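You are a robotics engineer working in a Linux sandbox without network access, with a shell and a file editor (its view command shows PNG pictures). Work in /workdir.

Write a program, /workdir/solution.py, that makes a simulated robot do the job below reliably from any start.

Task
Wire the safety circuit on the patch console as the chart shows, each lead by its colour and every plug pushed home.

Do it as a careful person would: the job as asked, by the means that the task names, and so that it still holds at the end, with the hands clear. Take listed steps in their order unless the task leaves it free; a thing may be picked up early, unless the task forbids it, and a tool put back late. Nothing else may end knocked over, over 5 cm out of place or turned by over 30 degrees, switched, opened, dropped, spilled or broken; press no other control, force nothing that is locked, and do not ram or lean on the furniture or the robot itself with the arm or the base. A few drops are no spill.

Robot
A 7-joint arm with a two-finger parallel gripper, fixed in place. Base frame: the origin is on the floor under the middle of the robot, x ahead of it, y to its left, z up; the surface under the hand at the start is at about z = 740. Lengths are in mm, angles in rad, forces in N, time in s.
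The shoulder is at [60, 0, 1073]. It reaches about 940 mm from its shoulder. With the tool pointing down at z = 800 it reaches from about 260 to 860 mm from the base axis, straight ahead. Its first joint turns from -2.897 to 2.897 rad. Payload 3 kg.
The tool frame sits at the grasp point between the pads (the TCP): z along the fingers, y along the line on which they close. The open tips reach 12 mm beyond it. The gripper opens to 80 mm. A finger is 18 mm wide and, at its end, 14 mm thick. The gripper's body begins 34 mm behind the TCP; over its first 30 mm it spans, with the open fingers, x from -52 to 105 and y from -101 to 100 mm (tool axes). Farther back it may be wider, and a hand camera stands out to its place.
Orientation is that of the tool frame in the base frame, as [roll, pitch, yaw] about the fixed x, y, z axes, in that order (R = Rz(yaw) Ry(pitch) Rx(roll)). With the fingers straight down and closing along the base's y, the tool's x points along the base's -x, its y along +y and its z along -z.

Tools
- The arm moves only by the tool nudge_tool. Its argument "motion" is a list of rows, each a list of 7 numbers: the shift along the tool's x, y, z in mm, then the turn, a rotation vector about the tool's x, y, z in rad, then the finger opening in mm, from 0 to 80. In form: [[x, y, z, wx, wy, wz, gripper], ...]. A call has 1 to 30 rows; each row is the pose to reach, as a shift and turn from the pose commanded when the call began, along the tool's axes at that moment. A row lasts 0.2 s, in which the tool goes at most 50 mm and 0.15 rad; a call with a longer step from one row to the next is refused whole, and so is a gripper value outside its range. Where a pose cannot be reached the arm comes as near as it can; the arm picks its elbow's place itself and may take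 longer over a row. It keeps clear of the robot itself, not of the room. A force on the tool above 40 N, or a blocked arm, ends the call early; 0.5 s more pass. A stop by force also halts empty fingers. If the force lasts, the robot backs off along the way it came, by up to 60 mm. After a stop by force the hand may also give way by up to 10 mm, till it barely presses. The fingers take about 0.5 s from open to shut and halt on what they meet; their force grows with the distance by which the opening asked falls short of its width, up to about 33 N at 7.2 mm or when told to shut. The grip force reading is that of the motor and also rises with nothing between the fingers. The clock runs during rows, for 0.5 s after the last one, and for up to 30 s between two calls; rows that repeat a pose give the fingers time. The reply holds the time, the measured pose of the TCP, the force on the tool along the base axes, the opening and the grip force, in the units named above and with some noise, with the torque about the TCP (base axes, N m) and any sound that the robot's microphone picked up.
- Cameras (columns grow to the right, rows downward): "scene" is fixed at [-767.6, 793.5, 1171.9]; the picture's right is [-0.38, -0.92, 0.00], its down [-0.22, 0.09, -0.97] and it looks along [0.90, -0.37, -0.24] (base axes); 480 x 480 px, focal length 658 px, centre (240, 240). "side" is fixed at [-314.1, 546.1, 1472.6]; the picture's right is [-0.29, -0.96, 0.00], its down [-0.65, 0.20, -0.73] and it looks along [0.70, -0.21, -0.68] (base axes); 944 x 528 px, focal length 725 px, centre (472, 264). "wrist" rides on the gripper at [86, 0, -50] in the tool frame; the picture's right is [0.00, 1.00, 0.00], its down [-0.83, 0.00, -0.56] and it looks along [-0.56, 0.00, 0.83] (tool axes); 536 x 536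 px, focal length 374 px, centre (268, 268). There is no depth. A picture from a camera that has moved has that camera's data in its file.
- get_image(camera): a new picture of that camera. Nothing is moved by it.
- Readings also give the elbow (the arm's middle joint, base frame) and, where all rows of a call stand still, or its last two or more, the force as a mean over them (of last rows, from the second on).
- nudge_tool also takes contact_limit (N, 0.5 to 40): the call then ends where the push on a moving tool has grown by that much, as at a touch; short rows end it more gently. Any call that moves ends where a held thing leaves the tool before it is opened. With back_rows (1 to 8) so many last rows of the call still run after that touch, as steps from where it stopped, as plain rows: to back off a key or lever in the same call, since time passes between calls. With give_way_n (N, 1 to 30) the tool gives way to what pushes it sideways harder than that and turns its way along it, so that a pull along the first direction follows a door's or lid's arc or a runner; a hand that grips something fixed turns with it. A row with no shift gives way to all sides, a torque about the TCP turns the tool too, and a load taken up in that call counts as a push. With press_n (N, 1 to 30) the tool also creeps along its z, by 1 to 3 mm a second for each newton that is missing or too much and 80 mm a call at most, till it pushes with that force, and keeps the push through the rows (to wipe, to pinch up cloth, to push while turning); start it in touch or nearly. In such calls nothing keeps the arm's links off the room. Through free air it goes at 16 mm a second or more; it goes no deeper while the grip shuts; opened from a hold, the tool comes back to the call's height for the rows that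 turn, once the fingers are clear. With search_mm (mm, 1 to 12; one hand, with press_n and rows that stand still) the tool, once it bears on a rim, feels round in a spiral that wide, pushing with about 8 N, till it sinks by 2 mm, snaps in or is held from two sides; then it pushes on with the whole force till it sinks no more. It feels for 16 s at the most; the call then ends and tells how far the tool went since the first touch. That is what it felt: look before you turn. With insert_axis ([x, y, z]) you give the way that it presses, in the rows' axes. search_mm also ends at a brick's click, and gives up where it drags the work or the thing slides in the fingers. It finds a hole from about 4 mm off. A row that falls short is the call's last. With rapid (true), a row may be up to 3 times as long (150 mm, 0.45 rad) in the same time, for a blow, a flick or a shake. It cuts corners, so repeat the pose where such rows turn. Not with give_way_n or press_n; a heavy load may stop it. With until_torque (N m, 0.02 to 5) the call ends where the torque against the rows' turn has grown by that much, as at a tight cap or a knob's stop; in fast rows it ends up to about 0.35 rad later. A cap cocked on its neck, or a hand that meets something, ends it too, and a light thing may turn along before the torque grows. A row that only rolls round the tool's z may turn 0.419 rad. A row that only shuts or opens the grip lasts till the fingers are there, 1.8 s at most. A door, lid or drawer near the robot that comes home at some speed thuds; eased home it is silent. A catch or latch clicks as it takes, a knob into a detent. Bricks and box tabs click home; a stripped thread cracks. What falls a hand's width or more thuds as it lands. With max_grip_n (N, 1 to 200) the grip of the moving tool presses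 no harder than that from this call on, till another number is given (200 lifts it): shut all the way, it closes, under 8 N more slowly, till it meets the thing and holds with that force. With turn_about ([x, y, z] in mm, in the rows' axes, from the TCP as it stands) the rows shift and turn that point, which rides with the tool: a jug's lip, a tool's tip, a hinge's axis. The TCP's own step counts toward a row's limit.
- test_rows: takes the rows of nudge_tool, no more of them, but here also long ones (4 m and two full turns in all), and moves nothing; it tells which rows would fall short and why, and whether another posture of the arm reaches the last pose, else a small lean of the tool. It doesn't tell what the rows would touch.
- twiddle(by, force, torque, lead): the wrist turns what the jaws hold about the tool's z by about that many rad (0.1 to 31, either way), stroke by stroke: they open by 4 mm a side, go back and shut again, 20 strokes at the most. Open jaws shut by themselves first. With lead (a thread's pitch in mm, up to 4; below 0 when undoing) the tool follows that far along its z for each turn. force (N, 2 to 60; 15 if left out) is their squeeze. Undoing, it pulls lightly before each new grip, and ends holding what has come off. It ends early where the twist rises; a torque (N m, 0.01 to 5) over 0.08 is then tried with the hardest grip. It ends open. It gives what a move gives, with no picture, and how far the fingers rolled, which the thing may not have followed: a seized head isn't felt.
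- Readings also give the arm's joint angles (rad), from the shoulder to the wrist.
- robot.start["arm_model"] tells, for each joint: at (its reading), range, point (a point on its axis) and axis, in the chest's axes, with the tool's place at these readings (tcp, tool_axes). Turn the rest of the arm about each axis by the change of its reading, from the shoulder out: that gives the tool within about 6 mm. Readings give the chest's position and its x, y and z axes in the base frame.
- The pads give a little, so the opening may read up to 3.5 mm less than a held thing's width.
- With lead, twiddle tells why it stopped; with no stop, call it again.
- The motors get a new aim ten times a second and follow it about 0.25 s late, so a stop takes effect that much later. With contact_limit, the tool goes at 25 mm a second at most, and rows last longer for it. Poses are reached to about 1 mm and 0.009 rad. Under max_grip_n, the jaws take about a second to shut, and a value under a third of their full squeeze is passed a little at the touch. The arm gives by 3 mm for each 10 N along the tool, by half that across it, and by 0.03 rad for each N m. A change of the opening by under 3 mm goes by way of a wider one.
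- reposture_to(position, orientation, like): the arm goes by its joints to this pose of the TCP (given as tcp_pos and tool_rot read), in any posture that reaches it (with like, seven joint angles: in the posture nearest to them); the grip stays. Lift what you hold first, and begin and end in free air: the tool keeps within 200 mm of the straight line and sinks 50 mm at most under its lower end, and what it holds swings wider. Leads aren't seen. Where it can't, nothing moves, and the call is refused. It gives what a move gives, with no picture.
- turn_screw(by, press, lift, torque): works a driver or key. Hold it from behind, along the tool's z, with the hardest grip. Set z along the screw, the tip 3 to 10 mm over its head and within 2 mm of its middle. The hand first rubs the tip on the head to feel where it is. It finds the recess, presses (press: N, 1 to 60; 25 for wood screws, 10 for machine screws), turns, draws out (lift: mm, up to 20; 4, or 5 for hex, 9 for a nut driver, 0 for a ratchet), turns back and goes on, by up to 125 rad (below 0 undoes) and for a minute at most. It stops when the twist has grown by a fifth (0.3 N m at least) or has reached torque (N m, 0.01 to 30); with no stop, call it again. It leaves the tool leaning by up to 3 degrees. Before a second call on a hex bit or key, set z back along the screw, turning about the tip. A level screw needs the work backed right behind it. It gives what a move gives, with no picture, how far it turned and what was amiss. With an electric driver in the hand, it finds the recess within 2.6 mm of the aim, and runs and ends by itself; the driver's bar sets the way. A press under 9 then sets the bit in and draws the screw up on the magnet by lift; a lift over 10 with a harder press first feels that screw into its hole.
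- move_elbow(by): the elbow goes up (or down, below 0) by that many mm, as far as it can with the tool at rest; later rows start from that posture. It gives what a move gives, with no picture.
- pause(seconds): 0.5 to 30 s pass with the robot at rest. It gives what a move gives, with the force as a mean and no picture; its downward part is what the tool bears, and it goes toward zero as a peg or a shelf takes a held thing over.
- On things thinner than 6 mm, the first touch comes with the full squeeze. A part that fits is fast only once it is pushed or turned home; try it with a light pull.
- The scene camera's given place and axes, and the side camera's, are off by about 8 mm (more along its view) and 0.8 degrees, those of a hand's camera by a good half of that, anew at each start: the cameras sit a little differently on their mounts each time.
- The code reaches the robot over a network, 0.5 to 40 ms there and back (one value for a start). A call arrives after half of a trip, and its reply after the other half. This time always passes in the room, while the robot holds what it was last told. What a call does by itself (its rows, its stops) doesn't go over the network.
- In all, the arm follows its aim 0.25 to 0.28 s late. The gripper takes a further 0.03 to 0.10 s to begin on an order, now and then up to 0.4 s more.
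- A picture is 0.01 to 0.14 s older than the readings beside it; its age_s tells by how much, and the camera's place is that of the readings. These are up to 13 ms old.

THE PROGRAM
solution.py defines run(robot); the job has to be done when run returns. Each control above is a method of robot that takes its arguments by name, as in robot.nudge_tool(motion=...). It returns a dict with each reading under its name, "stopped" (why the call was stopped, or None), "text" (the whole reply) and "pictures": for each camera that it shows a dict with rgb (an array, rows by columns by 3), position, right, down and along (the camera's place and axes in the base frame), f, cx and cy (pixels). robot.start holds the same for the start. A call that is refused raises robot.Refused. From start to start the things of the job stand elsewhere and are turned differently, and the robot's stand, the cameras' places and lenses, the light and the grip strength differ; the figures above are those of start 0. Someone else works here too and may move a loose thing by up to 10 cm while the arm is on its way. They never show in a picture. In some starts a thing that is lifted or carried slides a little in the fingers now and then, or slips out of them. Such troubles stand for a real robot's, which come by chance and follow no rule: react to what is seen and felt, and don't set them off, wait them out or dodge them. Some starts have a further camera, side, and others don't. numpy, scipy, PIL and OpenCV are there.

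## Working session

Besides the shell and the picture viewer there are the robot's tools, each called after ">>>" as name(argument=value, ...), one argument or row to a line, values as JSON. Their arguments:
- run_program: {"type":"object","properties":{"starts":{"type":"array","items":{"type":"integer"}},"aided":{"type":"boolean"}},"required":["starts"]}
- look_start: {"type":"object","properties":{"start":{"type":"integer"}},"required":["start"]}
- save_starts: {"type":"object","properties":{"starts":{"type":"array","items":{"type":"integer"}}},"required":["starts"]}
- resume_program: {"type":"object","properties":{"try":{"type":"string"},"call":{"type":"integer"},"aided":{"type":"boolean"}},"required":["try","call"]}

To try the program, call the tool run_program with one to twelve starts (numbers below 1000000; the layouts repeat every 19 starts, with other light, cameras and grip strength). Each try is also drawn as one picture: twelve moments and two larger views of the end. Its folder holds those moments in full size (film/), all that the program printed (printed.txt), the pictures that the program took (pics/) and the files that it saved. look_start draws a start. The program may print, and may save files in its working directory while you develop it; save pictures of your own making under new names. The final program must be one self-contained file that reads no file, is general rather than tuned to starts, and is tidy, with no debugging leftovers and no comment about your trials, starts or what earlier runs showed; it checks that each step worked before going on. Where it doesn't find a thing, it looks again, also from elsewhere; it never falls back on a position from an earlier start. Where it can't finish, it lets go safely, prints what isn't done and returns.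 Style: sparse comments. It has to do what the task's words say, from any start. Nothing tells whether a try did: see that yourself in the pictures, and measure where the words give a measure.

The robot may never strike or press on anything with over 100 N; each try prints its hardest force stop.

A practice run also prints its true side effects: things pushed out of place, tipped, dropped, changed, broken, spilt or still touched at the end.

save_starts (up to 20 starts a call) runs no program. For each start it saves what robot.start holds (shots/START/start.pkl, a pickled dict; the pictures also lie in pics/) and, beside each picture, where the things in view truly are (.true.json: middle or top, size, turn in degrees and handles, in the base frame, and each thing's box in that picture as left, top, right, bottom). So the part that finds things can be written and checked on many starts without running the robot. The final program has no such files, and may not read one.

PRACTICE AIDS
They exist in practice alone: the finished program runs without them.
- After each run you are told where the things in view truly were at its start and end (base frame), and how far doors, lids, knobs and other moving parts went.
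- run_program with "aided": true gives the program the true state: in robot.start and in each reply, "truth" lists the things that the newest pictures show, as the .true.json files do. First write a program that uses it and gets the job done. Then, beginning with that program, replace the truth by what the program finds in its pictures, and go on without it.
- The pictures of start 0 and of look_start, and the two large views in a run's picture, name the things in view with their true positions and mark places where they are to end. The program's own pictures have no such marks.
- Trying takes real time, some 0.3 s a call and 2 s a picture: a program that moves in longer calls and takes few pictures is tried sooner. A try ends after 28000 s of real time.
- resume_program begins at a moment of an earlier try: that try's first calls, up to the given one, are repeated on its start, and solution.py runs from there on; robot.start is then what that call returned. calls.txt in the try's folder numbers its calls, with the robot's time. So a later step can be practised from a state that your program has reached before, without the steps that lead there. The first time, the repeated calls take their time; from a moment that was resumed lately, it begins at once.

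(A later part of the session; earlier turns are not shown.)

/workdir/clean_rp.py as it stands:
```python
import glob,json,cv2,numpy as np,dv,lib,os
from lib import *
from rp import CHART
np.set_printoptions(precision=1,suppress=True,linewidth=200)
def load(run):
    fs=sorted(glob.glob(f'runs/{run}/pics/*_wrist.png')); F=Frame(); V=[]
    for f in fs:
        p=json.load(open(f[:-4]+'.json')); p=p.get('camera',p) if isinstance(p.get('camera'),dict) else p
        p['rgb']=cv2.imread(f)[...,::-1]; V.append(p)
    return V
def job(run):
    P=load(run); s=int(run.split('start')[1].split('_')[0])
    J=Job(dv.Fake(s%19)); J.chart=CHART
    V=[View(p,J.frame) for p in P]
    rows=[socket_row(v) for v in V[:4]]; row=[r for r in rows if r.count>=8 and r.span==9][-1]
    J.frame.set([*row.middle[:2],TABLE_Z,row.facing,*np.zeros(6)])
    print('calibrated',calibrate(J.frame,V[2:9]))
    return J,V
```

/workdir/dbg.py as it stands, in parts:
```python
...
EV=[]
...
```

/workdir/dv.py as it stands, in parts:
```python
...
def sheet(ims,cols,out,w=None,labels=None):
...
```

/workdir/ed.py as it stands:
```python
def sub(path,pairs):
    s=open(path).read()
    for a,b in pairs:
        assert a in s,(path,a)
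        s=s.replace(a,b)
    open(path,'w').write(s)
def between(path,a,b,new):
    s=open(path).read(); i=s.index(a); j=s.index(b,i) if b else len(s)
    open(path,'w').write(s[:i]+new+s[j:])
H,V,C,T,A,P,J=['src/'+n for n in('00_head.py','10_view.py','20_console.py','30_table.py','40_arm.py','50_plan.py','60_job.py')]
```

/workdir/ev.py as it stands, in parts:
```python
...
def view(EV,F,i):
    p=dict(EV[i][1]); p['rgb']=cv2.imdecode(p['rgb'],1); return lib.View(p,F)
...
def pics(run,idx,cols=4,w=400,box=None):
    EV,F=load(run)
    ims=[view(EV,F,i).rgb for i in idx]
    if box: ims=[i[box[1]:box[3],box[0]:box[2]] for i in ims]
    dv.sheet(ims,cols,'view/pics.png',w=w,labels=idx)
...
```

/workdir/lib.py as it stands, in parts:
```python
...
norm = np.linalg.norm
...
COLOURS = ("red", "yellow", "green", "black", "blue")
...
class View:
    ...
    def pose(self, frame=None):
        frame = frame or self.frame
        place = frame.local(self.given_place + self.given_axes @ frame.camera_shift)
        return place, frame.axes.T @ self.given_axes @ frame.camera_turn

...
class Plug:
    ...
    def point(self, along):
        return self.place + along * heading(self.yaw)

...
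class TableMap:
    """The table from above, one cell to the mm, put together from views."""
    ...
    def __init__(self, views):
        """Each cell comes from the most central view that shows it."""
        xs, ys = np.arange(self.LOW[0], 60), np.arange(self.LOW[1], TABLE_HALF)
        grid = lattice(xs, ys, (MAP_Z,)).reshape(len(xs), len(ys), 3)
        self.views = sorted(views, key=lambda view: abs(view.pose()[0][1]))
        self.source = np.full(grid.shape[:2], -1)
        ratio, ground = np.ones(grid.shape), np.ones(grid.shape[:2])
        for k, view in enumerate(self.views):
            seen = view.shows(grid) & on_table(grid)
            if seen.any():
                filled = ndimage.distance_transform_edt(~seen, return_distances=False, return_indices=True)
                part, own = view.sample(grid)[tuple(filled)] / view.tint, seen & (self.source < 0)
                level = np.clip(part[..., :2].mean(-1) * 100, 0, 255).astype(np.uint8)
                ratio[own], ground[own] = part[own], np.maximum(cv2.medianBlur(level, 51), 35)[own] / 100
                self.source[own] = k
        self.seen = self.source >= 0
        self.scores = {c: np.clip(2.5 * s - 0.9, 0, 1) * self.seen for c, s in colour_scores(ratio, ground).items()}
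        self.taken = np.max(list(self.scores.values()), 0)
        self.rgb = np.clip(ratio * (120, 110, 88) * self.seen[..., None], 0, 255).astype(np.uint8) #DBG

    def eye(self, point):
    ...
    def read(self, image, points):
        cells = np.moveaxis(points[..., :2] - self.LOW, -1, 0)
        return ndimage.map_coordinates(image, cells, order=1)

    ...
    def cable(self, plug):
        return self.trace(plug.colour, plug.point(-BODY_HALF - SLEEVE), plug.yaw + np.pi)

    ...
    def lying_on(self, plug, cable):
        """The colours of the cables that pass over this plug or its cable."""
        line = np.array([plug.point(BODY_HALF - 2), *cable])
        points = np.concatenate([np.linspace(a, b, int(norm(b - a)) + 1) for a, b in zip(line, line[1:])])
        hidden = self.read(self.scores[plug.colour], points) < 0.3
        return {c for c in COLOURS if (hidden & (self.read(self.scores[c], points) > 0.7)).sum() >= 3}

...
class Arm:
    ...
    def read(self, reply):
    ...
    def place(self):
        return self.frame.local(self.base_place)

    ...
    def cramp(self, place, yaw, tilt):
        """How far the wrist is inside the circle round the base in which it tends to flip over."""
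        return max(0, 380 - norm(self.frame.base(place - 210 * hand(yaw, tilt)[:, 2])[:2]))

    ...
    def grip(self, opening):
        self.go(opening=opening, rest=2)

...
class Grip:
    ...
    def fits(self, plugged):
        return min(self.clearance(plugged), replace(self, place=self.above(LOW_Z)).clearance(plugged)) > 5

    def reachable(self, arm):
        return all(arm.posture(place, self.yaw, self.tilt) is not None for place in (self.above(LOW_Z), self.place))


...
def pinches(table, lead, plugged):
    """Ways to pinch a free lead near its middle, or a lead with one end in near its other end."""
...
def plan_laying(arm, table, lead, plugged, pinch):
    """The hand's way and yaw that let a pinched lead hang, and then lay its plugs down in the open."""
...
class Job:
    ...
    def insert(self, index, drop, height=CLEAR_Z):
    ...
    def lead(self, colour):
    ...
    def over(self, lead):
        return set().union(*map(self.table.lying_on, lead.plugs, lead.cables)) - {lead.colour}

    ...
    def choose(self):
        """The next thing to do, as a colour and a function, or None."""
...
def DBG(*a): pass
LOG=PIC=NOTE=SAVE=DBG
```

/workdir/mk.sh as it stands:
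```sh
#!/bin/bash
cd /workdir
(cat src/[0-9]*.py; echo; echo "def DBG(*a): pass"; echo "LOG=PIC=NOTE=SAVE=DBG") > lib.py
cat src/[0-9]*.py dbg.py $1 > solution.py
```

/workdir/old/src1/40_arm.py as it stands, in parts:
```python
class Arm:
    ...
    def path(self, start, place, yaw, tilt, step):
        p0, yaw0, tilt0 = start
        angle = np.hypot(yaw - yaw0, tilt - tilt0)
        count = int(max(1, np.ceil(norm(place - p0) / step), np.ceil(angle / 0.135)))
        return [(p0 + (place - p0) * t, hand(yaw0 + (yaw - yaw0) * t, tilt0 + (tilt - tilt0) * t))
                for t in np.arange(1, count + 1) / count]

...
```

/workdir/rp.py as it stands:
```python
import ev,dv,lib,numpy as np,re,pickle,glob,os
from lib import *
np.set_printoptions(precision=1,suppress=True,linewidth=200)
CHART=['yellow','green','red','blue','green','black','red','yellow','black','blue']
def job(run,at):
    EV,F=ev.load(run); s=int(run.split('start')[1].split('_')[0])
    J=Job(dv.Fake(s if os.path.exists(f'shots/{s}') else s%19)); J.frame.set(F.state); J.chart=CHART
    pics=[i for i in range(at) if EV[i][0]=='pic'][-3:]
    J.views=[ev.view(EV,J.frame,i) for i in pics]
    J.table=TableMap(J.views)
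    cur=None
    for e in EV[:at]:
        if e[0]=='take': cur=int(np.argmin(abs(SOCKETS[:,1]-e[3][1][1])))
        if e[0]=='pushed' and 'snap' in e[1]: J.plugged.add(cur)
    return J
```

>>> run_program(
  starts=[918273,40417,77003,251199,603481,12345,888001,5150,432109,99998,170707,764532],
)

```text
start 918273: the program ran to its end; ended at 1222 s after 559 calls; force stops 0; side effects: none; picture: runs/027_start918273/film.png
truly, at the start (base frame, mm): red lead middle [507.0, -89.0, 743.0]; red plug middle [458.0, 37.0, 746.0], turned 130.0 degrees; red plug middle [494.0, 59.0, 746.0], turned 117.0 degrees; yellow lead middle [314.0, 359.0, 743.0]; yellow plug middle [337.0, 214.0, 746.0], turned 121.0 degrees; yellow plug middle [377.0, 227.0, 746.0], turned 129.0 degrees; green lead middle [346.0, -179.0, 743.0]; green plug middle [356.0, -33.0, 746.0], turned 73.0 degrees; green plug middle [397.0, -42.0, 746.0], turned 66.0 degrees; black lead middle [532.0, 352.0, 743.0]; black plug middle [517.0, 214.0, 746.0], turned 67.0 degrees; black plug middle [558.0, 205.0, 746.0], turned 78.0 degrees; blue lead middle [408.0, 228.0, 743.0]; blue plug middle [355.0, 90.0, 746.0], turned 75.0 degrees; blue plug middle [397.0, 86.0, 746.0], turned 86.0 degrees
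truly, at the end (base frame, mm): red lead middle [451.0, 125.0, 756.0]; red plug middle [569.0, 33.0, 782.0], turned -90.0 degrees; red plug middle [569.0, 225.0, 782.0], turned -91.0 degrees; yellow lead middle [472.0, 153.0, 770.0]; yellow plug middle [569.0, -15.0, 782.0], turned -175.0 degrees; yellow plug middle [569.0, 321.0, 782.0], turned -92.0 degrees; green lead middle [446.0, 210.0, 760.0]; green plug middle [569.0, 273.0, 782.0], turned 122.0 degrees; green plug middle [569.0, 129.0, 782.0], turned 114.0 degrees; black lead middle [444.0, 9.0, 755.0]; black plug middle [569.0, -63.0, 782.0], turned -90.0 degrees; black plug middle [569.0, 81.0, 782.0], turned 78.0 degrees; blue lead middle [473.0, 30.0, 764.0]; blue plug middle [569.0, -111.0, 782.0], turned -90.0 degrees; blue plug middle [569.0, 177.0, 782.0], turned -88.0 degrees; wiring chart middle [809.0, 90.0, 908.0], turned -92.0 degrees
green lead: the plug is covered; trying again

start 40417: the program ran to its end; ended at 1417 s after 610 calls; force stops 0; side effects: none; picture: runs/027_start40417/film.png
truly, at the start (base frame, mm): red lead middle [425.0, 258.0, 743.0]; red plug middle [376.0, 395.0, 746.0], turned 104.0 degrees; red plug middle [417.0, 404.0, 746.0], turned 105.0 degrees; yellow lead middle [154.0, 591.0, 743.0]; yellow plug middle [166.0, 445.0, 746.0], turned -42.0 degrees; yellow plug middle [208.0, 455.0, 746.0], turned 134.0 degrees; green lead middle [375.0, 180.0, 741.0]; green plug middle [318.0, 314.0, 746.0], turned 14.0 degrees; green plug middle [359.0, 325.0, 746.0], turned 27.0 degrees; black lead middle [253.0, 644.0, 743.0]; black plug middle [326.0, 517.0, 746.0], turned 122.0 degrees; black plug middle [359.0, 543.0, 746.0], turned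 115.0 degrees; blue lead middle [103.0, 613.0, 744.0]; blue plug middle [219.0, 528.0, 746.0], turned 131.0 degrees; blue plug middle [238.0, 554.0, 746.0], turned -35.0 degrees
truly, at the end (base frame, mm): red lead middle [301.0, 525.0, 761.0]; red plug middle [314.0, 632.0, 782.0], turned 165.0 degrees; red plug middle [450.0, 497.0, 782.0], turned -49.0 degrees; yellow lead middle [300.0, 523.0, 766.0]; yellow plug middle [246.0, 701.0, 782.0], turned -46.0 degrees; yellow plug middle [484.0, 463.0, 782.0], turned 143.0 degrees; green lead middle [238.0, 545.0, 760.0]; green plug middle [382.0, 565.0, 782.0], turned -53.0 degrees; green plug middle [280.0, 666.0, 782.0], turned -27.0 degrees; black lead middle [373.0, 388.0, 764.0]; black plug middle [416.0, 531.0, 782.0], turned -173.0 degrees; black plug middle [518.0, 429.0, 782.0], turned 134.0 degrees; blue lead middle [373.0, 426.0, 770.0]; blue plug middle [552.0, 395.0, 782.0], turned -59.0 degrees; blue plug middle [348.0, 599.0, 782.0], turned 134.0 degrees; wiring chart middle [637.0, 671.0, 908.0], turned -45.0 degrees

start 77003: the program ran to its end; ended at 1205 s after 553 calls; force stops 0; side effects: none; picture: runs/027_start77003/film.png
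truly, at the start (base frame, mm): red lead middle [524.0, 228.0, 743.0]; red plug middle [441.0, 349.0, 746.0], turned 118.0 degrees; red plug middle [479.0, 367.0, 746.0], turned 119.0 degrees; yellow lead middle [-2.0, 484.0, 742.0]; yellow plug middle [120.0, 402.0, 746.0], turned -108.0 degrees; yellow plug middle [137.0, 440.0, 746.0], turned -26.0 degrees; green lead middle [333.0, 224.0, 743.0]; green plug middle [266.0, 354.0, 746.0], turned 104.0 degrees; green plug middle [305.0, 368.0, 746.0], turned 98.0 degrees; black lead middle [292.0, 552.0, 743.0]; black plug middle [355.0, 430.0, 746.0], turned 99.0 degrees; black plug middle [395.0, 444.0, 746.0], turned 112.0 degrees; blue lead middle [82.0, 483.0, 743.0]; blue plug middle [222.0, 440.0, 746.0], turned -122.0 degrees; blue plug middle [228.0, 481.0, 746.0], turned -129.0 degrees
truly, at the end (base frame, mm): red lead middle [264.0, 444.0, 759.0]; red plug middle [279.0, 597.0, 782.0], turned 136.0 degrees; red plug middle [415.0, 461.0, 782.0], turned 142.0 degrees; yellow lead middle [260.0, 472.0, 772.0]; yellow plug middle [449.0, 427.0, 782.0], turned 147.0 degrees; yellow plug middle [211.0, 665.0, 782.0], turned -47.0 degrees; green lead middle [202.0, 495.0, 756.0]; green plug middle [347.0, 529.0, 782.0], turned -46.0 degrees; green plug middle [245.0, 631.0, 782.0], turned 135.0 degrees; black lead middle [346.0, 350.0, 758.0]; black plug middle [482.0, 394.0, 782.0], turned -76.0 degrees; black plug middle [381.0, 495.0, 782.0], turned 142.0 degrees; blue lead middle [338.0, 369.0, 763.0]; blue plug middle [313.0, 563.0, 782.0], turned -68.0 degrees; blue plug middle [517.0, 359.0, 782.0], turned 153.0 degrees; wiring chart middle [475.0, 767.0, 908.0], turned -46.0 degrees

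start 251199: the program ran to its end; ended at 1897 s after 890 calls; force stops 0; side effects: none; picture: runs/027_start251199/film.png
truly, at the start (base frame, mm): red lead middle [548.0, 226.0, 743.0]; red plug middle [423.0, 293.0, 746.0], turned 150.0 degrees; red plug middle [444.0, 330.0, 746.0], turned 150.0 degrees; yellow lead middle [81.0, 339.0, 742.0]; yellow plug middle [198.0, 251.0, 746.0], turned -134.0 degrees; yellow plug middle [219.0, 288.0, 746.0], turned -145.0 degrees; green lead middle [456.0, 168.0, 743.0]; green plug middle [310.0, 170.0, 746.0], turned 166.0 degrees; green plug middle [316.0, 211.0, 746.0], turned 160.0 degrees; black lead middle [232.0, 490.0, 743.0]; black plug middle [338.0, 390.0, 746.0], turned 139.0 degrees; black plug middle [363.0, 424.0, 746.0], turned 132.0 degrees; blue lead middle [145.0, 469.0, 743.0]; blue plug middle [234.0, 353.0, 746.0], turned 123.0 degrees; blue plug middle [263.0, 384.0, 746.0], turned 125.0 degrees; wiring chart middle [575.0, 618.0, 908.0], turned -50.0 degrees
truly, at the end (base frame, mm): red lead middle [287.0, 330.0, 754.0]; red plug middle [314.0, 491.0, 782.0], turned -83.0 degrees; red plug middle [450.0, 355.0, 782.0], turned 103.0 degrees; yellow lead middle [293.0, 366.0, 770.0]; yellow plug middle [484.0, 321.0, 782.0], turned 139.0 degrees; yellow plug middle [247.0, 559.0, 782.0], turned 140.0 degrees; green lead middle [265.0, 390.0, 759.0]; green plug middle [382.0, 423.0, 782.0], turned 132.0 degrees; green plug middle [280.0, 525.0, 782.0], turned -72.0 degrees; black lead middle [387.0, 241.0, 762.0]; black plug middle [518.0, 287.0, 782.0], turned -44.0 degrees; black plug middle [416.0, 389.0, 782.0], turned 4.0 degrees; blue lead middle [383.0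, 279.0, 760.0]; blue plug middle [552.0, 253.0, 782.0], turned -42.0 degrees; blue plug middle [348.0, 457.0, 782.0], turned -42.0 degrees; wiring chart middle [575.0, 618.0, 908.0], turned -50.0 degrees
red lead: the cable is too near the console; trying again
green lead: the lead is caught; trying again
green lead: the lead is caught; trying again
green lead: the lead is caught; trying again
green lead: the plug has moved; trying again
green lead: the cable has moved; trying again
green lead: the lead is caught; trying again
green lead: the cable was missed; trying again
green lead: the lead is caught; trying again
green lead: the plug isn't square in the fingers; trying again
green lead: the plug isn't square in the fingers; trying again
green lead: the plug isn't square in the fingers; trying again
green lead: the lead is caught; trying again
green lead: the plug isn't square in the fingers; trying again
green lead: the plug stood out of its socket; trying again

start 603481: the program ran to its end; ended at 1183 s after 544 calls; force stops 0; side effects: none; picture: runs/027_start603481/film.png
truly, at the start (base frame, mm): red lead middle [507.0, -89.0, 743.0]; red plug middle [458.0, 37.0, 746.0], turned 130.0 degrees; red plug middle [494.0, 59.0, 746.0], turned 117.0 degrees; yellow lead middle [315.0, 359.0, 743.0]; yellow plug middle [337.0, 214.0, 746.0], turned 121.0 degrees; yellow plug middle [377.0, 227.0, 746.0], turned 129.0 degrees; green lead middle [346.0, -179.0, 743.0]; green plug middle [356.0, -34.0, 746.0], turned 73.0 degrees; green plug middle [397.0, -43.0, 746.0], turned 66.0 degrees; black lead middle [532.0, 351.0, 743.0]; black plug middle [517.0, 214.0, 746.0], turned 67.0 degrees; black plug middle [558.0, 204.0,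 746.0], turned 78.0 degrees; blue lead middle [408.0, 228.0, 743.0]; blue plug middle [355.0, 90.0, 746.0], turned 75.0 degrees; blue plug middle [397.0, 86.0, 746.0], turned 86.0 degrees; wiring chart middle [809.0, 89.0, 908.0], turned -92.0 degrees
truly, at the end (base frame, mm): red lead middle [452.0, 129.0, 758.0]; red plug middle [569.0, 33.0, 782.0], turned 109.0 degrees; red plug middle [570.0, 225.0, 782.0], turned -89.0 degrees; yellow lead middle [470.0, 154.0, 769.0]; yellow plug middle [569.0, -15.0, 782.0], turned 111.0 degrees; yellow plug middle [570.0, 321.0, 782.0], turned -93.0 degrees; green lead middle [450.0, 216.0, 761.0]; green plug middle [570.0, 273.0, 782.0], turned 48.0 degrees; green plug middle [570.0, 129.0, 782.0], turned -98.0 degrees; black lead middle [441.0, 9.0, 757.0]; black plug middle [569.0, -63.0, 782.0], turned -90.0 degrees; black plug middle [569.0, 81.0, 782.0], turned -84.0 degrees; blue lead middle [465.0, 35.0, 766.0]; blue plug middle [570.0, 177.0, 782.0], turned -87.0 degrees; blue plug middle [569.0, -111.0, 782.0], turned -104.0 degrees; wiring chart middle [809.0, 89.0, 908.0], turned -92.0 degrees

start 12345: the program ran to its end; ended at 1482 s after 625 calls; force stops 0; side effects: none; picture: runs/027_start12345/film.png
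truly, at the start (base frame, mm): red lead middle [470.0, 212.0, 743.0]; red plug middle [373.0, 318.0, 746.0], turned 121.0 degrees; red plug middle [407.0, 342.0, 746.0], turned 130.0 degrees; yellow lead middle [133.0, 400.0, 743.0]; yellow plug middle [208.0, 274.0, 746.0], turned 139.0 degrees; yellow plug middle [241.0, 301.0, 746.0], turned 135.0 degrees; green lead middle [542.0, 99.0, 743.0]; green plug middle [417.0, 174.0, 746.0], turned 136.0 degrees; green plug middle [443.0, 206.0, 746.0], turned 130.0 degrees; black lead middle [240.0, 503.0, 743.0]; black plug middle [326.0, 384.0, 746.0], turned 128.0 degrees; black plug middle [356.0, 413.0, 746.0], turned 121.0 degrees; blue lead middle [155.0, 464.0, 743.0]; blue plug middle [246.0, 349.0, 746.0], turned 127.0 degrees; blue plug middle [275.0, 380.0, 746.0], turned 126.0 degrees
truly, at the end (base frame, mm): red lead middle [305.0, 362.0, 762.0]; red plug middle [450.0, 355.0, 782.0], turned 153.0 degrees; red plug middle [314.0, 491.0, 782.0], turned -76.0 degrees; yellow lead middle [296.0, 362.0, 765.0]; yellow plug middle [484.0, 321.0, 782.0], turned 132.0 degrees; yellow plug middle [246.0, 559.0, 782.0], turned 135.0 degrees; green lead middle [242.0, 385.0, 756.0]; green plug middle [382.0, 423.0, 782.0], turned 132.0 degrees; green plug middle [280.0, 525.0, 782.0], turned 122.0 degrees; black lead middle [369.0, 241.0, 757.0]; black plug middle [416.0, 389.0, 782.0], turned 108.0 degrees; black plug middle [518.0, 288.0, 782.0], turned -17.0 degrees; blue lead middle [382.0, 296.0, 774.0]; blue plug middle [552.0, 254.0, 782.0], turned 160.0 degrees; blue plug middle [348.0, 457.0, 782.0], turned -36.0 degrees; wiring chart middle [663.0, 527.0, 908.0], turned -39.0 degrees

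start 888001: the program ran to its end; ended at 1455 s after 616 calls; force stops 0; side effects: none; picture: runs/027_start888001/film.png
truly, at the start (base frame, mm): red lead middle [583.0, 282.0, 743.0]; red plug middle [467.0, 371.0, 746.0], turned 137.0 degrees; red plug middle [497.0, 400.0, 746.0], turned 137.0 degrees; yellow lead middle [167.0, 543.0, 744.0]; yellow plug middle [248.0, 414.0, 746.0], turned 166.0 degrees; yellow plug middle [271.0, 453.0, 746.0], turned 152.0 degrees; green lead middle [404.0, 222.0, 742.0]; green plug middle [318.0, 341.0, 746.0], turned 27.0 degrees; green plug middle [355.0, 360.0, 746.0], turned 47.0 degrees; black lead middle [262.0, 698.0, 743.0]; black plug middle [366.0, 594.0, 746.0], turned 137.0 degrees; black plug middle [391.0, 628.0, 746.0], turned 131.0 degrees; blue lead middle [285.0, 545.0, 744.0]; blue plug middle [416.0, 480.0, 746.0], turned 96.0 degrees; blue plug middle [429.0, 520.0, 746.0], turned 100.0 degrees
truly, at the end (base frame, mm): red lead middle [368.0, 481.0, 759.0]; red plug middle [385.0, 632.0, 782.0], turned -45.0 degrees; red plug middle [521.0, 497.0, 782.0], turned -48.0 degrees; yellow lead middle [374.0, 530.0, 786.0]; yellow plug middle [555.0, 463.0, 782.0], turned 143.0 degrees; yellow plug middle [317.0, 701.0, 782.0], turned 134.0 degrees; green lead middle [317.0, 523.0, 760.0]; green plug middle [351.0, 667.0, 782.0], turned 147.0 degrees; green plug middle [453.0, 564.0, 782.0], turned -47.0 degrees; black lead middle [443.0, 392.0, 757.0]; black plug middle [487.0, 531.0, 782.0], turned -45.0 degrees; black plug middle [588.0, 429.0, 782.0], turned 132.0 degrees; blue lead middle [438.0, 427.0, 775.0]; blue plug middle [622.0, 395.0, 782.0], turned -55.0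 degrees; blue plug middle [419.0, 598.0, 782.0], turned -104.0 degrees; wiring chart middle [717.0, 652.0, 908.0], turned -43.0 degrees

start 5150: the program ran to its end; ended at 1318 s after 592 calls; force stops 0; side effects: none; picture: runs/027_start5150/film.png
truly, at the start (base frame, mm): red lead middle [665.0, 246.0, 743.0]; red plug middle [576.0, 361.0, 746.0], turned 122.0 degrees; red plug middle [612.0, 382.0, 746.0], turned 123.0 degrees; yellow lead middle [197.0, 565.0, 743.0]; yellow plug middle [247.0, 427.0, 746.0], turned 127.0 degrees; yellow plug middle [284.0, 447.0, 746.0], turned 129.0 degrees; green lead middle [522.0, 266.0, 743.0]; green plug middle [405.0, 354.0, 746.0], turned 130.0 degrees; green plug middle [434.0, 383.0, 746.0], turned 123.0 degrees; black lead middle [320.0, 672.0, 742.0]; black plug middle [393.0, 565.0, 746.0], turned 102.0 degrees; black plug middle [433.0, 575.0, 746.0], turned 16.0 degrees; blue lead middle [395.0, 577.0, 747.0]; blue plug middle [447.0, 446.0, 746.0], turned 89.0 degrees; blue plug middle [485.0, 462.0, 746.0], turned 52.0 degrees
truly, at the end (base frame, mm): red lead middle [391.0, 439.0, 757.0]; red plug middle [556.0, 461.0, 782.0], turned 132.0 degrees; red plug middle [420.0, 597.0, 782.0], turned -168.0 degrees; yellow lead middle [401.0, 481.0, 767.0]; yellow plug middle [352.0, 665.0, 782.0], turned -76.0 degrees; yellow plug middle [590.0, 427.0, 782.0], turned -57.0 degrees; green lead middle [351.0, 486.0, 761.0]; green plug middle [386.0, 631.0, 782.0], turned -57.0 degrees; green plug middle [488.0, 529.0, 782.0], turned -104.0 degrees; black lead middle [497.0, 347.0, 763.0]; black plug middle [624.0, 393.0, 782.0], turned -88.0 degrees; black plug middle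 [522.0, 495.0, 782.0], turned -64.0 degrees; blue lead middle [481.0, 369.0, 758.0]; blue plug middle [454.0, 563.0, 782.0], turned -45.0 degrees; blue plug middle [658.0, 359.0, 782.0], turned 127.0 degrees; wiring chart middle [720.0, 610.0, 908.0], turned -44.0 degrees

start 432109: the program ran to its end; ended at 1350 s after 602 calls; force stops 0; side effects: none; picture: runs/027_start432109/film.png
truly, at the start (base frame, mm): red lead middle [499.0, -178.0, 743.0]; red plug middle [479.0, -33.0, 746.0], turned 92.0 degrees; red plug middle [521.0, -34.0, 746.0], turned 93.0 degrees; yellow lead middle [505.0, 192.0, 743.0]; yellow plug middle [444.0, 59.0, 746.0], turned 82.0 degrees; yellow plug middle [484.0, 47.0, 746.0], turned 84.0 degrees; green lead middle [293.0, -81.0, 742.0]; green plug middle [317.0, 63.0, 746.0], turned -17.0 degrees; green plug middle [357.0, 50.0, 746.0], turned 2.0 degrees; black lead middle [536.0, 330.0, 743.0]; black plug middle [513.0, 192.0, 746.0], turned 46.0 degrees; black plug middle [554.0, 181.0, 746.0], turned 79.0 degrees; blue lead middle [353.0, 288.0, 743.0]; blue plug middle [420.0, 158.0, 746.0], turned 112.0 degrees; blue plug middle [454.0, 183.0, 746.0], turned 115.0 degrees
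truly, at the end (base frame, mm): red lead middle [470.0, 111.0, 774.0]; red plug middle [569.0, 33.0, 782.0], turned -78.0 degrees; red plug middle [569.0, 225.0, 782.0], turned 90.0 degrees; yellow lead middle [468.0, 145.0, 764.0]; yellow plug middle [569.0, -15.0, 782.0], turned -157.0 degrees; yellow plug middle [569.0, 321.0, 782.0], turned -89.0 degrees; green lead middle [433.0, 185.0, 773.0]; green plug middle [569.0, 273.0, 782.0], turned -90.0 degrees; green plug middle [569.0, 129.0, 782.0], turned 136.0 degrees; black lead middle [443.0, 9.0, 755.0]; black plug middle [569.0, -63.0, 782.0], turned -90.0 degrees; black plug middle [569.0, 81.0, 782.0], turned 87.0 degrees; blue lead middle [464.0, 38.0, 771.0]; blue plug middle [569.0, -111.0, 782.0], turned -90.0 degrees; blue plug middle [569.0, 177.0, 782.0], turned 99.0 degrees; wiring chart middle [813.0, 202.0, 908.0], turned -76.0 degrees

start 99998: the program ran to its end; ended at 1255 s after 577 calls; force stops 0; side effects: none; picture: runs/027_start99998/film.png
truly, at the start (base frame, mm): red lead middle [665.0, 246.0, 743.0]; red plug middle [576.0, 361.0, 746.0], turned 122.0 degrees; red plug middle [612.0, 382.0, 746.0], turned 123.0 degrees; yellow lead middle [197.0, 565.0, 743.0]; yellow plug middle [247.0, 427.0, 746.0], turned 127.0 degrees; yellow plug middle [284.0, 447.0, 746.0], turned 129.0 degrees; green lead middle [522.0, 266.0, 743.0]; green plug middle [405.0, 354.0, 746.0], turned 130.0 degrees; green plug middle [434.0, 383.0, 746.0], turned 123.0 degrees; black lead middle [320.0, 672.0, 742.0]; black plug middle [393.0, 565.0, 746.0], turned 102.0 degrees; black plug middle [433.0, 575.0, 746.0], turned 16.0 degrees; blue lead middle [395.0, 577.0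, 747.0]; blue plug middle [447.0, 446.0, 746.0], turned 89.0 degrees; blue plug middle [485.0, 462.0, 746.0], turned 52.0 degrees
truly, at the end (base frame, mm): red lead middle [394.0, 440.0, 758.0]; red plug middle [420.0, 597.0, 782.0], turned -41.0 degrees; red plug middle [556.0, 461.0, 782.0], turned 59.0 degrees; yellow lead middle [401.0, 480.0, 769.0]; yellow plug middle [353.0, 665.0, 782.0], turned 0.0 degrees; yellow plug middle [590.0, 427.0, 782.0], turned 153.0 degrees; green lead middle [353.0, 485.0, 761.0]; green plug middle [386.0, 631.0, 782.0], turned -49.0 degrees; green plug middle [488.0, 529.0, 782.0], turned 60.0 degrees; black lead middle [470.0, 361.0, 773.0]; black plug middle [522.0, 495.0, 782.0], turned 134.0 degrees; black plug middle [624.0, 393.0, 782.0], turned -106.0 degrees; blue lead middle [478.0, 370.0, 759.0]; blue plug middle [454.0, 563.0, 782.0], turned -45.0 degrees; blue plug middle [658.0, 359.0, 782.0], turned 131.0 degrees; wiring chart middle [720.0, 610.0, 908.0], turned -44.0 degrees

start 170707: the program ran to its end; ended at 1466 s after 625 calls; force stops 0; side effects: none; picture: runs/027_start170707/film.png
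truly, at the start (base frame, mm): red lead middle [499.0, -178.0, 743.0]; red plug middle [479.0, -34.0, 746.0], turned 92.0 degrees; red plug middle [521.0, -34.0, 746.0], turned 92.0 degrees; yellow lead middle [505.0, 192.0, 743.0]; yellow plug middle [444.0, 59.0, 746.0], turned 82.0 degrees; yellow plug middle [484.0, 47.0, 746.0], turned 84.0 degrees; green lead middle [293.0, -81.0, 742.0]; green plug middle [317.0, 63.0, 746.0], turned -17.0 degrees; green plug middle [357.0, 50.0, 746.0], turned 2.0 degrees; black lead middle [536.0, 329.0, 743.0]; black plug middle [513.0, 192.0, 746.0], turned 46.0 degrees; black plug middle [554.0, 181.0, 746.0], turned 79.0 degrees; blue lead middle [353.0, 288.0, 743.0]; blue plug middle [420.0, 158.0, 746.0], turned 112.0 degrees; blue plug middle [454.0, 182.0, 746.0], turned 115.0 degrees
truly, at the end (base frame, mm): red lead middle [450.0, 130.0, 761.0]; red plug middle [570.0, 225.0, 782.0], turned -90.0 degrees; red plug middle [569.0, 33.0, 782.0], turned 86.0 degrees; yellow lead middle [462.0, 156.0, 765.0]; yellow plug middle [570.0, 321.0, 782.0], turned 112.0 degrees; yellow plug middle [569.0, -15.0, 782.0], turned 90.0 degrees; green lead middle [459.0, 168.0, 762.0]; green plug middle [570.0, 273.0, 782.0], turned -85.0 degrees; green plug middle [570.0, 129.0, 782.0], turned 75.0 degrees; black lead middle [442.0, 18.0, 759.0]; black plug middle [569.0, -63.0, 782.0], turned -108.0 degrees; black plug middle [570.0, 81.0, 782.0], turned 97.0 degrees; blue lead middle [454.0, 47.0, 766.0]; blue plug middle [570.0, 177.0, 782.0], turned 80.0 degrees; blue plug middle [569.0, -111.0, 782.0], turned 90.0 degrees; wiring chart middle [813.0, 201.0, 908.0], turned -76.0 degrees

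start 764532: the program ran to its end; ended at 1495 s after 644 calls; force stops 0; side effects: none; picture: runs/027_start764532/film.png
truly, at the start (base frame, mm): red lead middle [643.0, 332.0, 743.0]; red plug middle [522.0, 384.0, 746.0], turned -176.0 degrees; red plug middle [529.0, 425.0, 746.0], turned 164.0 degrees; yellow lead middle [206.0, 516.0, 743.0]; yellow plug middle [289.0, 395.0, 746.0], turned 142.0 degrees; yellow plug middle [320.0, 424.0, 746.0], turned 144.0 degrees; green lead middle [515.0, 201.0, 743.0]; green plug middle [392.0, 279.0, 746.0], turned 134.0 degrees; green plug middle [420.0, 311.0, 746.0], turned 127.0 degrees; black lead middle [350.0, 641.0, 744.0]; black plug middle [438.0, 533.0, 746.0], turned -20.0 degrees; black plug middle [456.0, 537.0, 746.0], turned 103.0 degrees; blue lead middle [344.0, 575.0, 743.0]; blue plug middle [371.0, 431.0, 746.0], turned 86.0 degrees; blue plug middle [410.0, 446.0, 746.0], turned 89.0 degrees
truly, at the end (base frame, mm): red lead middle [402.0, 475.0, 754.0]; red plug middle [420.0, 597.0, 782.0], turned -52.0 degrees; red plug middle [556.0, 462.0, 782.0], turned 151.0 degrees; yellow lead middle [401.0, 476.0, 768.0]; yellow plug middle [352.0, 665.0, 782.0], turned -40.0 degrees; yellow plug middle [590.0, 428.0, 782.0], turned 131.0 degrees; green lead middle [347.0, 490.0, 761.0]; green plug middle [386.0, 631.0, 782.0], turned -34.0 degrees; green plug middle [488.0, 529.0, 782.0], turned 135.0 degrees; black lead middle [493.0, 348.0, 763.0]; black plug middle [624.0, 394.0, 782.0], turned -70.0 degrees; black plug middle [522.0, 495.0, 782.0], turned -50.0 degrees; blue lead middle [480.0, 388.0, 764.0]; blue plug middle [454.0, 563.0, 782.0], turned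 134.0 degrees; blue plug middle [658.0, 359.0, 782.0], turned -56.0 degrees; wiring chart middle [581.0, 745.0, 908.0], turned -49.0 degrees
```

```bash
cd /workdir && python - <<'EOF'
from clean_rp import *
J,V=job('027_start251199')
ims=[];lab=[]
for k in range(1,len(V)-2):
    p=[V[k+i].pose()[0] for i in range(3)]
    if all(q[2]>330 for q in p) and abs(p[1][1])<60 and abs(p[0][1])>150 and abs(p[2][1])>150:
        T=TableMap(V[k:k+3]); ims.append(T.rgb[:,130:800].copy()); lab.append(str(k))
print(len(ims),lab)
dv.sheet(ims[1:25],4,'view/pics.png',w=470,labels=lab[1:25])
EOF
```

```text
calibrated True
34 ['6', '11', '16', '20', '24', '29', '34', '38', '42', '46', '50', '55', '60', '64', '69', '74', '79', '84', '89', '93', '97', '102', '107', '111', '115', '119', '123', '127', '131', '135', '139', '144', '148', '153']
```

View /workdir/view/pics.png

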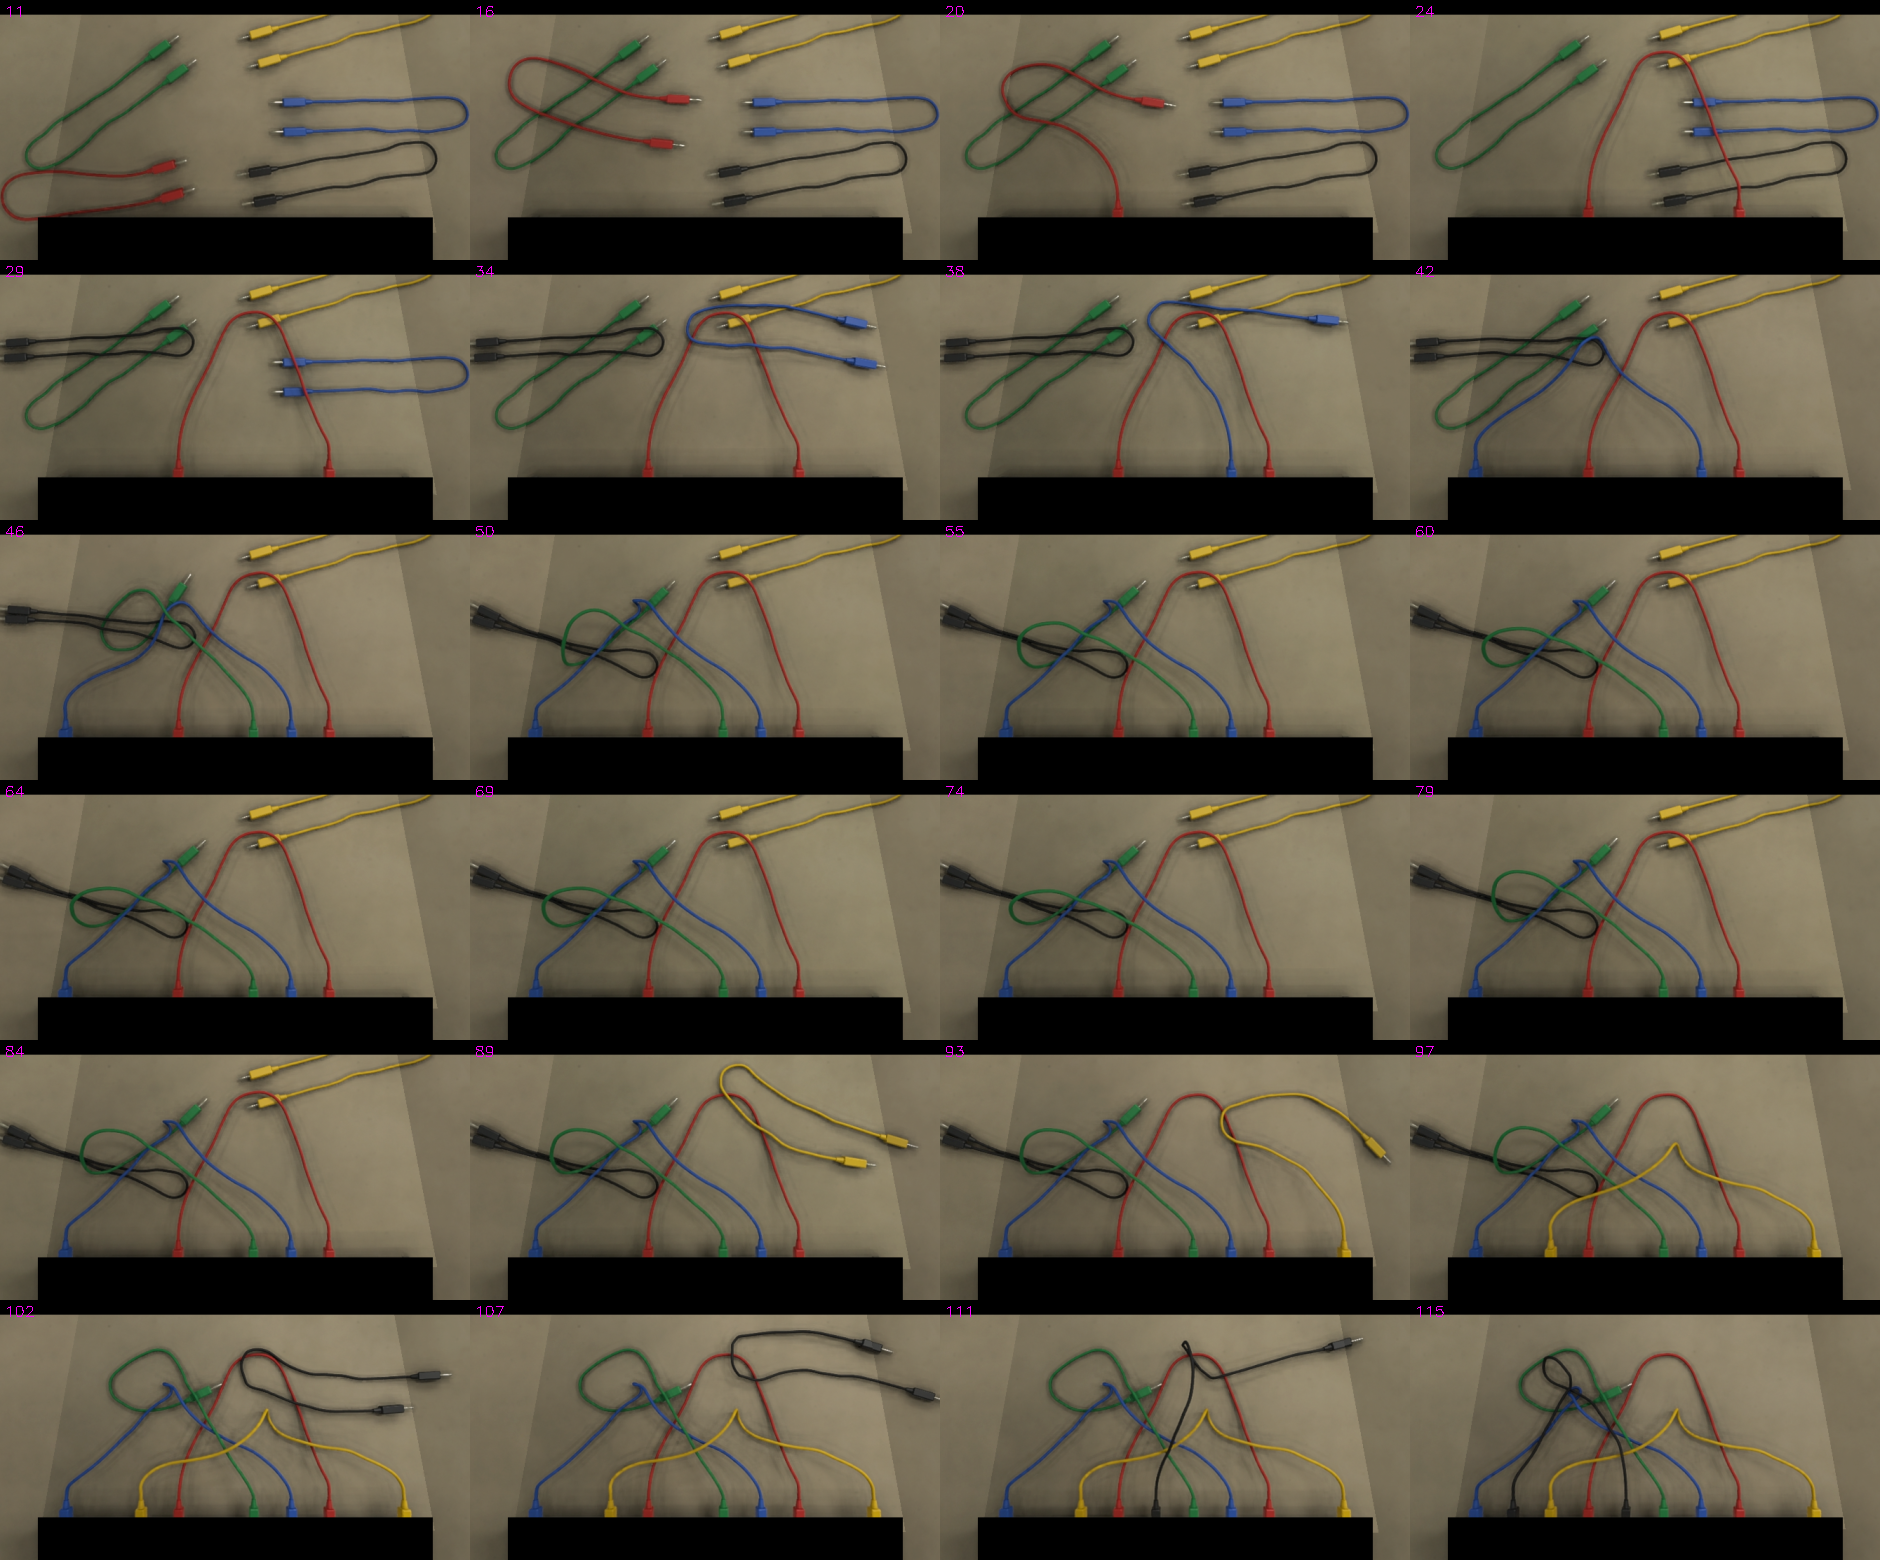

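```bash
cd /workdir && python - <<'EOF'
from clean_rp import *
import itertools
J,V=job('027_start251199')
lib.LOG=lambda *a: print('  LOG',*a)
for k,pl,att in ((29,{2,6},[('black','shift',np.zeros(3))]),(42,{2,6,3,9},[('black','shift',np.zeros(3)),('blue','take',np.zeros(3))])):
    print('== map',k)
    J.plugged=pl; J.table=T=TableMap(V[k:k+3]); J.attempts=list(att)
    for c in ('black','green','yellow'):
        l=J.lead(c); print(c,[(p.place[:2],round(float(np.degrees(p.yaw))),round(p.score,2)) for p in l.plugs],[len(x)*4 for x in l.cables],J.over(l))
    J.choose(); print(J.attempts[-1])
l=J.lead('green')
op=sorted(pinches(T,l,J.plugged),key=lambda p:p.grip.cost+J.arm.cramp(p.grip.place,p.grip.yaw,p.grip.tilt))
print(len(op))
ok=[p for p in op[:500] if p.grip.fits(J.plugged) and p.grip.reachable(J.arm)]
print(len(ok))
for p in ok[:8]: print(p.grip.place,round(np.degrees(p.grip.yaw)),round(p.grip.cost),p.length,plan_laying(J.arm,T,l,J.plugged,p) is not None)
EOF
```

```text
calibrated True
== map 29
black [(array([-193.8, -312.7]), -86, 1.0), (array([-172.4, -315. ]), -87, 0.99)] [504, 504] {'green'}
green [(array([-241.6, -108.1]), 128, 1.0), (array([-206.4,  -83.4]), 126, 0.87)] [504, 504] set()
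yellow [(array([-264.4,   35.3]), -72, 1.0), (array([-224.2,   47.2]), -73, 0.81)] [76, 220] {'red'}
  LOG order [('blue', np.float64(181.0), {'red'}), ('green', np.float64(188.0), set()), ('yellow', np.float64(261.0), {'red'}), ('black', np.float64(353.0), {'green'})]
  LOG ready blue [(185, [-124.0, 82.0], 0.91), (166, [-166.0, 82.0], 0.78)]
  LOG laying 10 [Plug(colour='blue', place=array([-131. ,  212.2,    6. ]), yaw=np.float64(1.3089969389957472), score=1.0), Plug(colour='blue', place=array([-190. ,  223.9,    6. ]), yaw=np.float64(1.3089969389957472), score=1.0)] -14.999999999999996
  LOG pinch Pinch(grip=Grip(place=array([-164.7,  324.9,   14.4]), yaw=np.float64(0.7673388100892584), tilt=np.float64(0.13962634015954636), opening=np.float64(16.0), cost=np.float64(0.03333333333333333)), length=np.float64(252.0), along=np.float64(0.7673388100892585))
('blue', 'shift', array([-164.7,  324.9,   14.4]))
== map 42
black [(array([-194.4, -312.8]), -87, 0.99), (array([-173.1, -314.9]), -87, 0.98)] [504, 504] {'blue', 'green'}
green [(array([-241.5, -108. ]), 128, 1.0), (array([-208.5,  -81.8]), 128, 0.84)] [504, 504] set()
yellow [(array([-264.8,   35.6]), -73, 0.99), (array([-224. ,   46.1]), -74, 0.88)] [76, 220] {'red'}
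  LOG order [('green', np.float64(189.0), set()), ('yellow', np.float64(260.0), {'red'}), ('black', np.float64(350.0), {'blue', 'green'})]
  LOG ready green [(0, [-241.0, -108.0], 1.0), (52, [-209.0, -82.0], 0.84)]
('green', 'take', array([-235.9, -115.1,   17. ]))
1304
465
  LOG laying 10 [Plug(colour='green', place=array([-131. ,  212.2,    6. ]), yaw=np.float64(1.3089969389957472), score=1.0), Plug(colour='green', place=array([-190. ,  223.9,    6. ]), yaw=np.float64(1.3089969389957472), score=1.0)] -14.999999999999996
[ -96.  -297.    14.4] -16 0 252.0 True
  LOG laying 10 [Plug(colour='green', place=array([-189. ,  247.8,    6. ]), yaw=np.float64(1.3089969389957472), score=1.0), Plug(colour='green', place=array([-134.1,  220.6,    6. ]), yaw=np.float64(1.3089969389957472), score=1.0)] -14.999999999999996
[ -88.1 -298.    14.4] 8 0 244.0 True
  LOG laying 10 [Plug(colour='green', place=array([-189. ,  267.8,    6. ]), yaw=np.float64(1.3089969389957472), score=1.0), Plug(colour='green', place=array([-138.3,  225.2,    6. ]), yaw=np.float64(1.3089969389957472), score=1.0)] -14.999999999999996
[ -80.8 -295.    14.4] 33 2 236.0 True
  LOG laying 10 [Plug(colour='green', place=array([-131. ,  212.2,    6. ]), yaw=np.float64(1.3089969389957472), score=1.0), Plug(colour='green', place=array([-190. ,  223.9,    6. ]), yaw=np.float64(1.3089969389957472), score=1.0)] -14.999999999999996
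[ -96.  -297.    14.4] -1 3 252.0 True
  LOG laying 10 [Plug(colour='green', place=array([-189. ,  247.8,    6. ]), yaw=np.float64(1.3089969389957472), score=1.0), Plug(colour='green', place=array([-134.1,  220.6,    6. ]), yaw=np.float64(1.3089969389957472), score=1.0)] -14.999999999999996
[ -88.1 -298.    14.4] -7 3 244.0 True
  LOG laying 10 [Plug(colour='green', place=array([-189. ,  247.8,    6. ]), yaw=np.float64(1.3089969389957472), score=1.0), Plug(colour='green', place=array([-134.1,  220.6,    6. ]), yaw=np.float64(1.3089969389957472), score=1.0)] -14.999999999999996
[ -88.1 -298.    14.4] 23 3 244.0 True
  LOG laying 10 [Plug(colour='green', place=array([-131. ,  212.2,    6. ]), yaw=np.float64(1.3089969389957472), score=1.0), Plug(colour='green', place=array([-194.2,  208.4,    6. ]), yaw=np.float64(1.3089969389957472), score=1.0)] -14.999999999999996
[-103.2 -293.6   14.4] -19 4 260.0 True
  LOG laying 10 [Plug(colour='green', place=array([-189. ,  267.8,    6. ]), yaw=np.float64(1.3089969389957472), score=1.0), Plug(colour='green', place=array([-142.4,  209.7,    6. ]), yaw=np.float64(1.3089969389957472), score=1.0)] -14.999999999999996
[ -75.1 -289.5   14.4] 57 4 228.0 True
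```

```bash
cd /workdir && python - <<'EOF'
from ed import *
sub(T,[('''        self.taken = np.max(list(self.scores.values()), 0)
''','''        self.taken = np.max(list(self.scores.values()), 0)
        self.ratio = ratio / ground[..., None] #DBG
''')])
EOF
./mk.sh; cp old/final_a.py solution.py; cat > /tmp/ov.py <<'EOF'
import sys; sys.path.insert(0,'/workdir')
import glob,pickle,ev,numpy as np
from lib import *
from scipy.spatial import cKDTree
out=[]
runs=sorted(glob.glob('runs/024_start*'))+sorted(glob.glob('runs/021_start*'))+sorted(glob.glob('runs/019_start*'))
for run in runs[int(sys.argv[1])::2]:
    run=run[5:]
    try: EV,F=ev.load(run)
    except Exception: continue
    steps=[i for i,e in enumerate(EV) if e[0] in('move','take')]
    for a,at in zip(steps,steps[1:]):
        if EV[a][0]!='move' or any(e[0]=='trouble' for e in EV[a:at]): continue
        top=EV[a][4]
        pics=[i for i in range(at) if EV[i][0]=='pic'][-3:]
        T=TableMap([ev.view(EV,F,i) for i in pics])
        P=[Plug(**d) for d in EV[at][2]]
        if top!='black' and not any(p.colour=='black' for p in P): continue
        if sum(p.colour==top for p in P)<2: continue
        rec={}
        for p in P:
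            if p.colour in rec: continue
            c=T.cable(p); line=np.array([p.point(13),*c])
            pts=np.concatenate([np.linspace(a,b,int(norm(b-a))+1) for a,b in zip(line,line[1:])])
            rec[p.colour]=dict(pts=pts,on=T.lying_on(p,c),rgb=np.stack([T.read(T.ratio[...,k],pts) for k in range(3)],-1),sc={k:T.read(T.scores[k],pts) for k in COLOURS},
                               near=T.read(cv2.distanceTransform((T.scores['black']<0.6).astype(np.uint8),cv2.DIST_L2,3),pts))
        out.append((run,at,top,rec))
pickle.dump(out,open(f'/tmp/ov{sys.argv[1]}.pkl','wb'))
EOF
(timeout 560 python /tmp/ov.py 0 & timeout 560 python /tmp/ov.py 1; wait); cat > /tmp/ov2.py <<'EOF'
import pickle,numpy as np,collections
from scipy.spatial import cKDTree
D=pickle.load(open('/tmp/ov0.pkl','rb'))+pickle.load(open('/tmp/ov1.pkl','rb'))
print(len(D))
res=collections.defaultdict(list); CH=dict(red=0,yellow=0,green=1,blue=2)
for run,at,top,rec in D:
    if top not in rec: continue
    for c,r in rec.items():
        if c==top: continue
        d=cKDTree(rec[top]['pts'][:,:2]).query(r['pts'][:,:2])[0]
        if d.min()>1.5: 
            if top=='black': col=c; kind='apart'
            elif c=='black': col=top; kind='apart'
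            else: continue
        else:
            res['seen',top=='black',c=='black'].append(top in r['on']); res['wrong',top=='black',c=='black'].append(c in rec[top]['on'])
            if top=='black': col,kind=c,'black on top'
            elif c=='black': col,kind=top,'black below'
            else: continue
        q=rec[col]; v=q['rgb'][:,CH[col]]; v=v/np.median(v); m=(q['near']<9)&(np.max([q['sc'][k] for k in CH if k!=col],0)<0.3)
        res[kind,col].append(round(float(np.sort(np.append(v[m],[1,1,1]))[1]),2))
for k in sorted(res,key=str):
    v=res[k]
    print(k,len(v),f'{np.mean(v):.2f}' if k[0] in('seen','wrong') else (sorted(v) if k[0]!='apart' else sorted(v)[:6]))
EOF
python /tmp/ov2.py
```

```text
115
('apart', 'blue') 42 [0.43, 0.59, 0.67, 0.73, 0.75, 0.82]
('apart', 'green') 42 [0.81, 0.9, 0.94, 0.96, 1.0, 1.0]
('apart', 'red') 39 [0.85, 0.87, 1.0, 1.0, 1.0, 1.0]
('apart', 'yellow') 44 [0.44, 0.88, 0.92, 0.93, 1.0, 1.0]
('black below', 'blue') 1 [0.97]
('black below', 'green') 4 [0.27, 1.0, 1.0, 1.0]
('black on top', 'blue') 8 [0.22, 0.24, 0.25, 0.25, 0.26, 0.27, 0.27, 0.29]
('black on top', 'green') 12 [0.27, 0.28, 0.28, 0.29, 0.3, 0.34, 0.34, 0.34, 0.35, 0.36, 0.36, 0.41]
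('black on top', 'red') 1 [0.39]
('black on top', 'yellow') 7 [0.17, 0.19, 0.19, 0.2, 0.21, 0.21, 0.24]
('seen', False, False) 26 1.00
('seen', False, True) 5 1.00
('seen', True, False) 28 0.29
('wrong', False, False) 26 0.00
('wrong', False, True) 5 0.00
('wrong', True, False) 28 0.39
```

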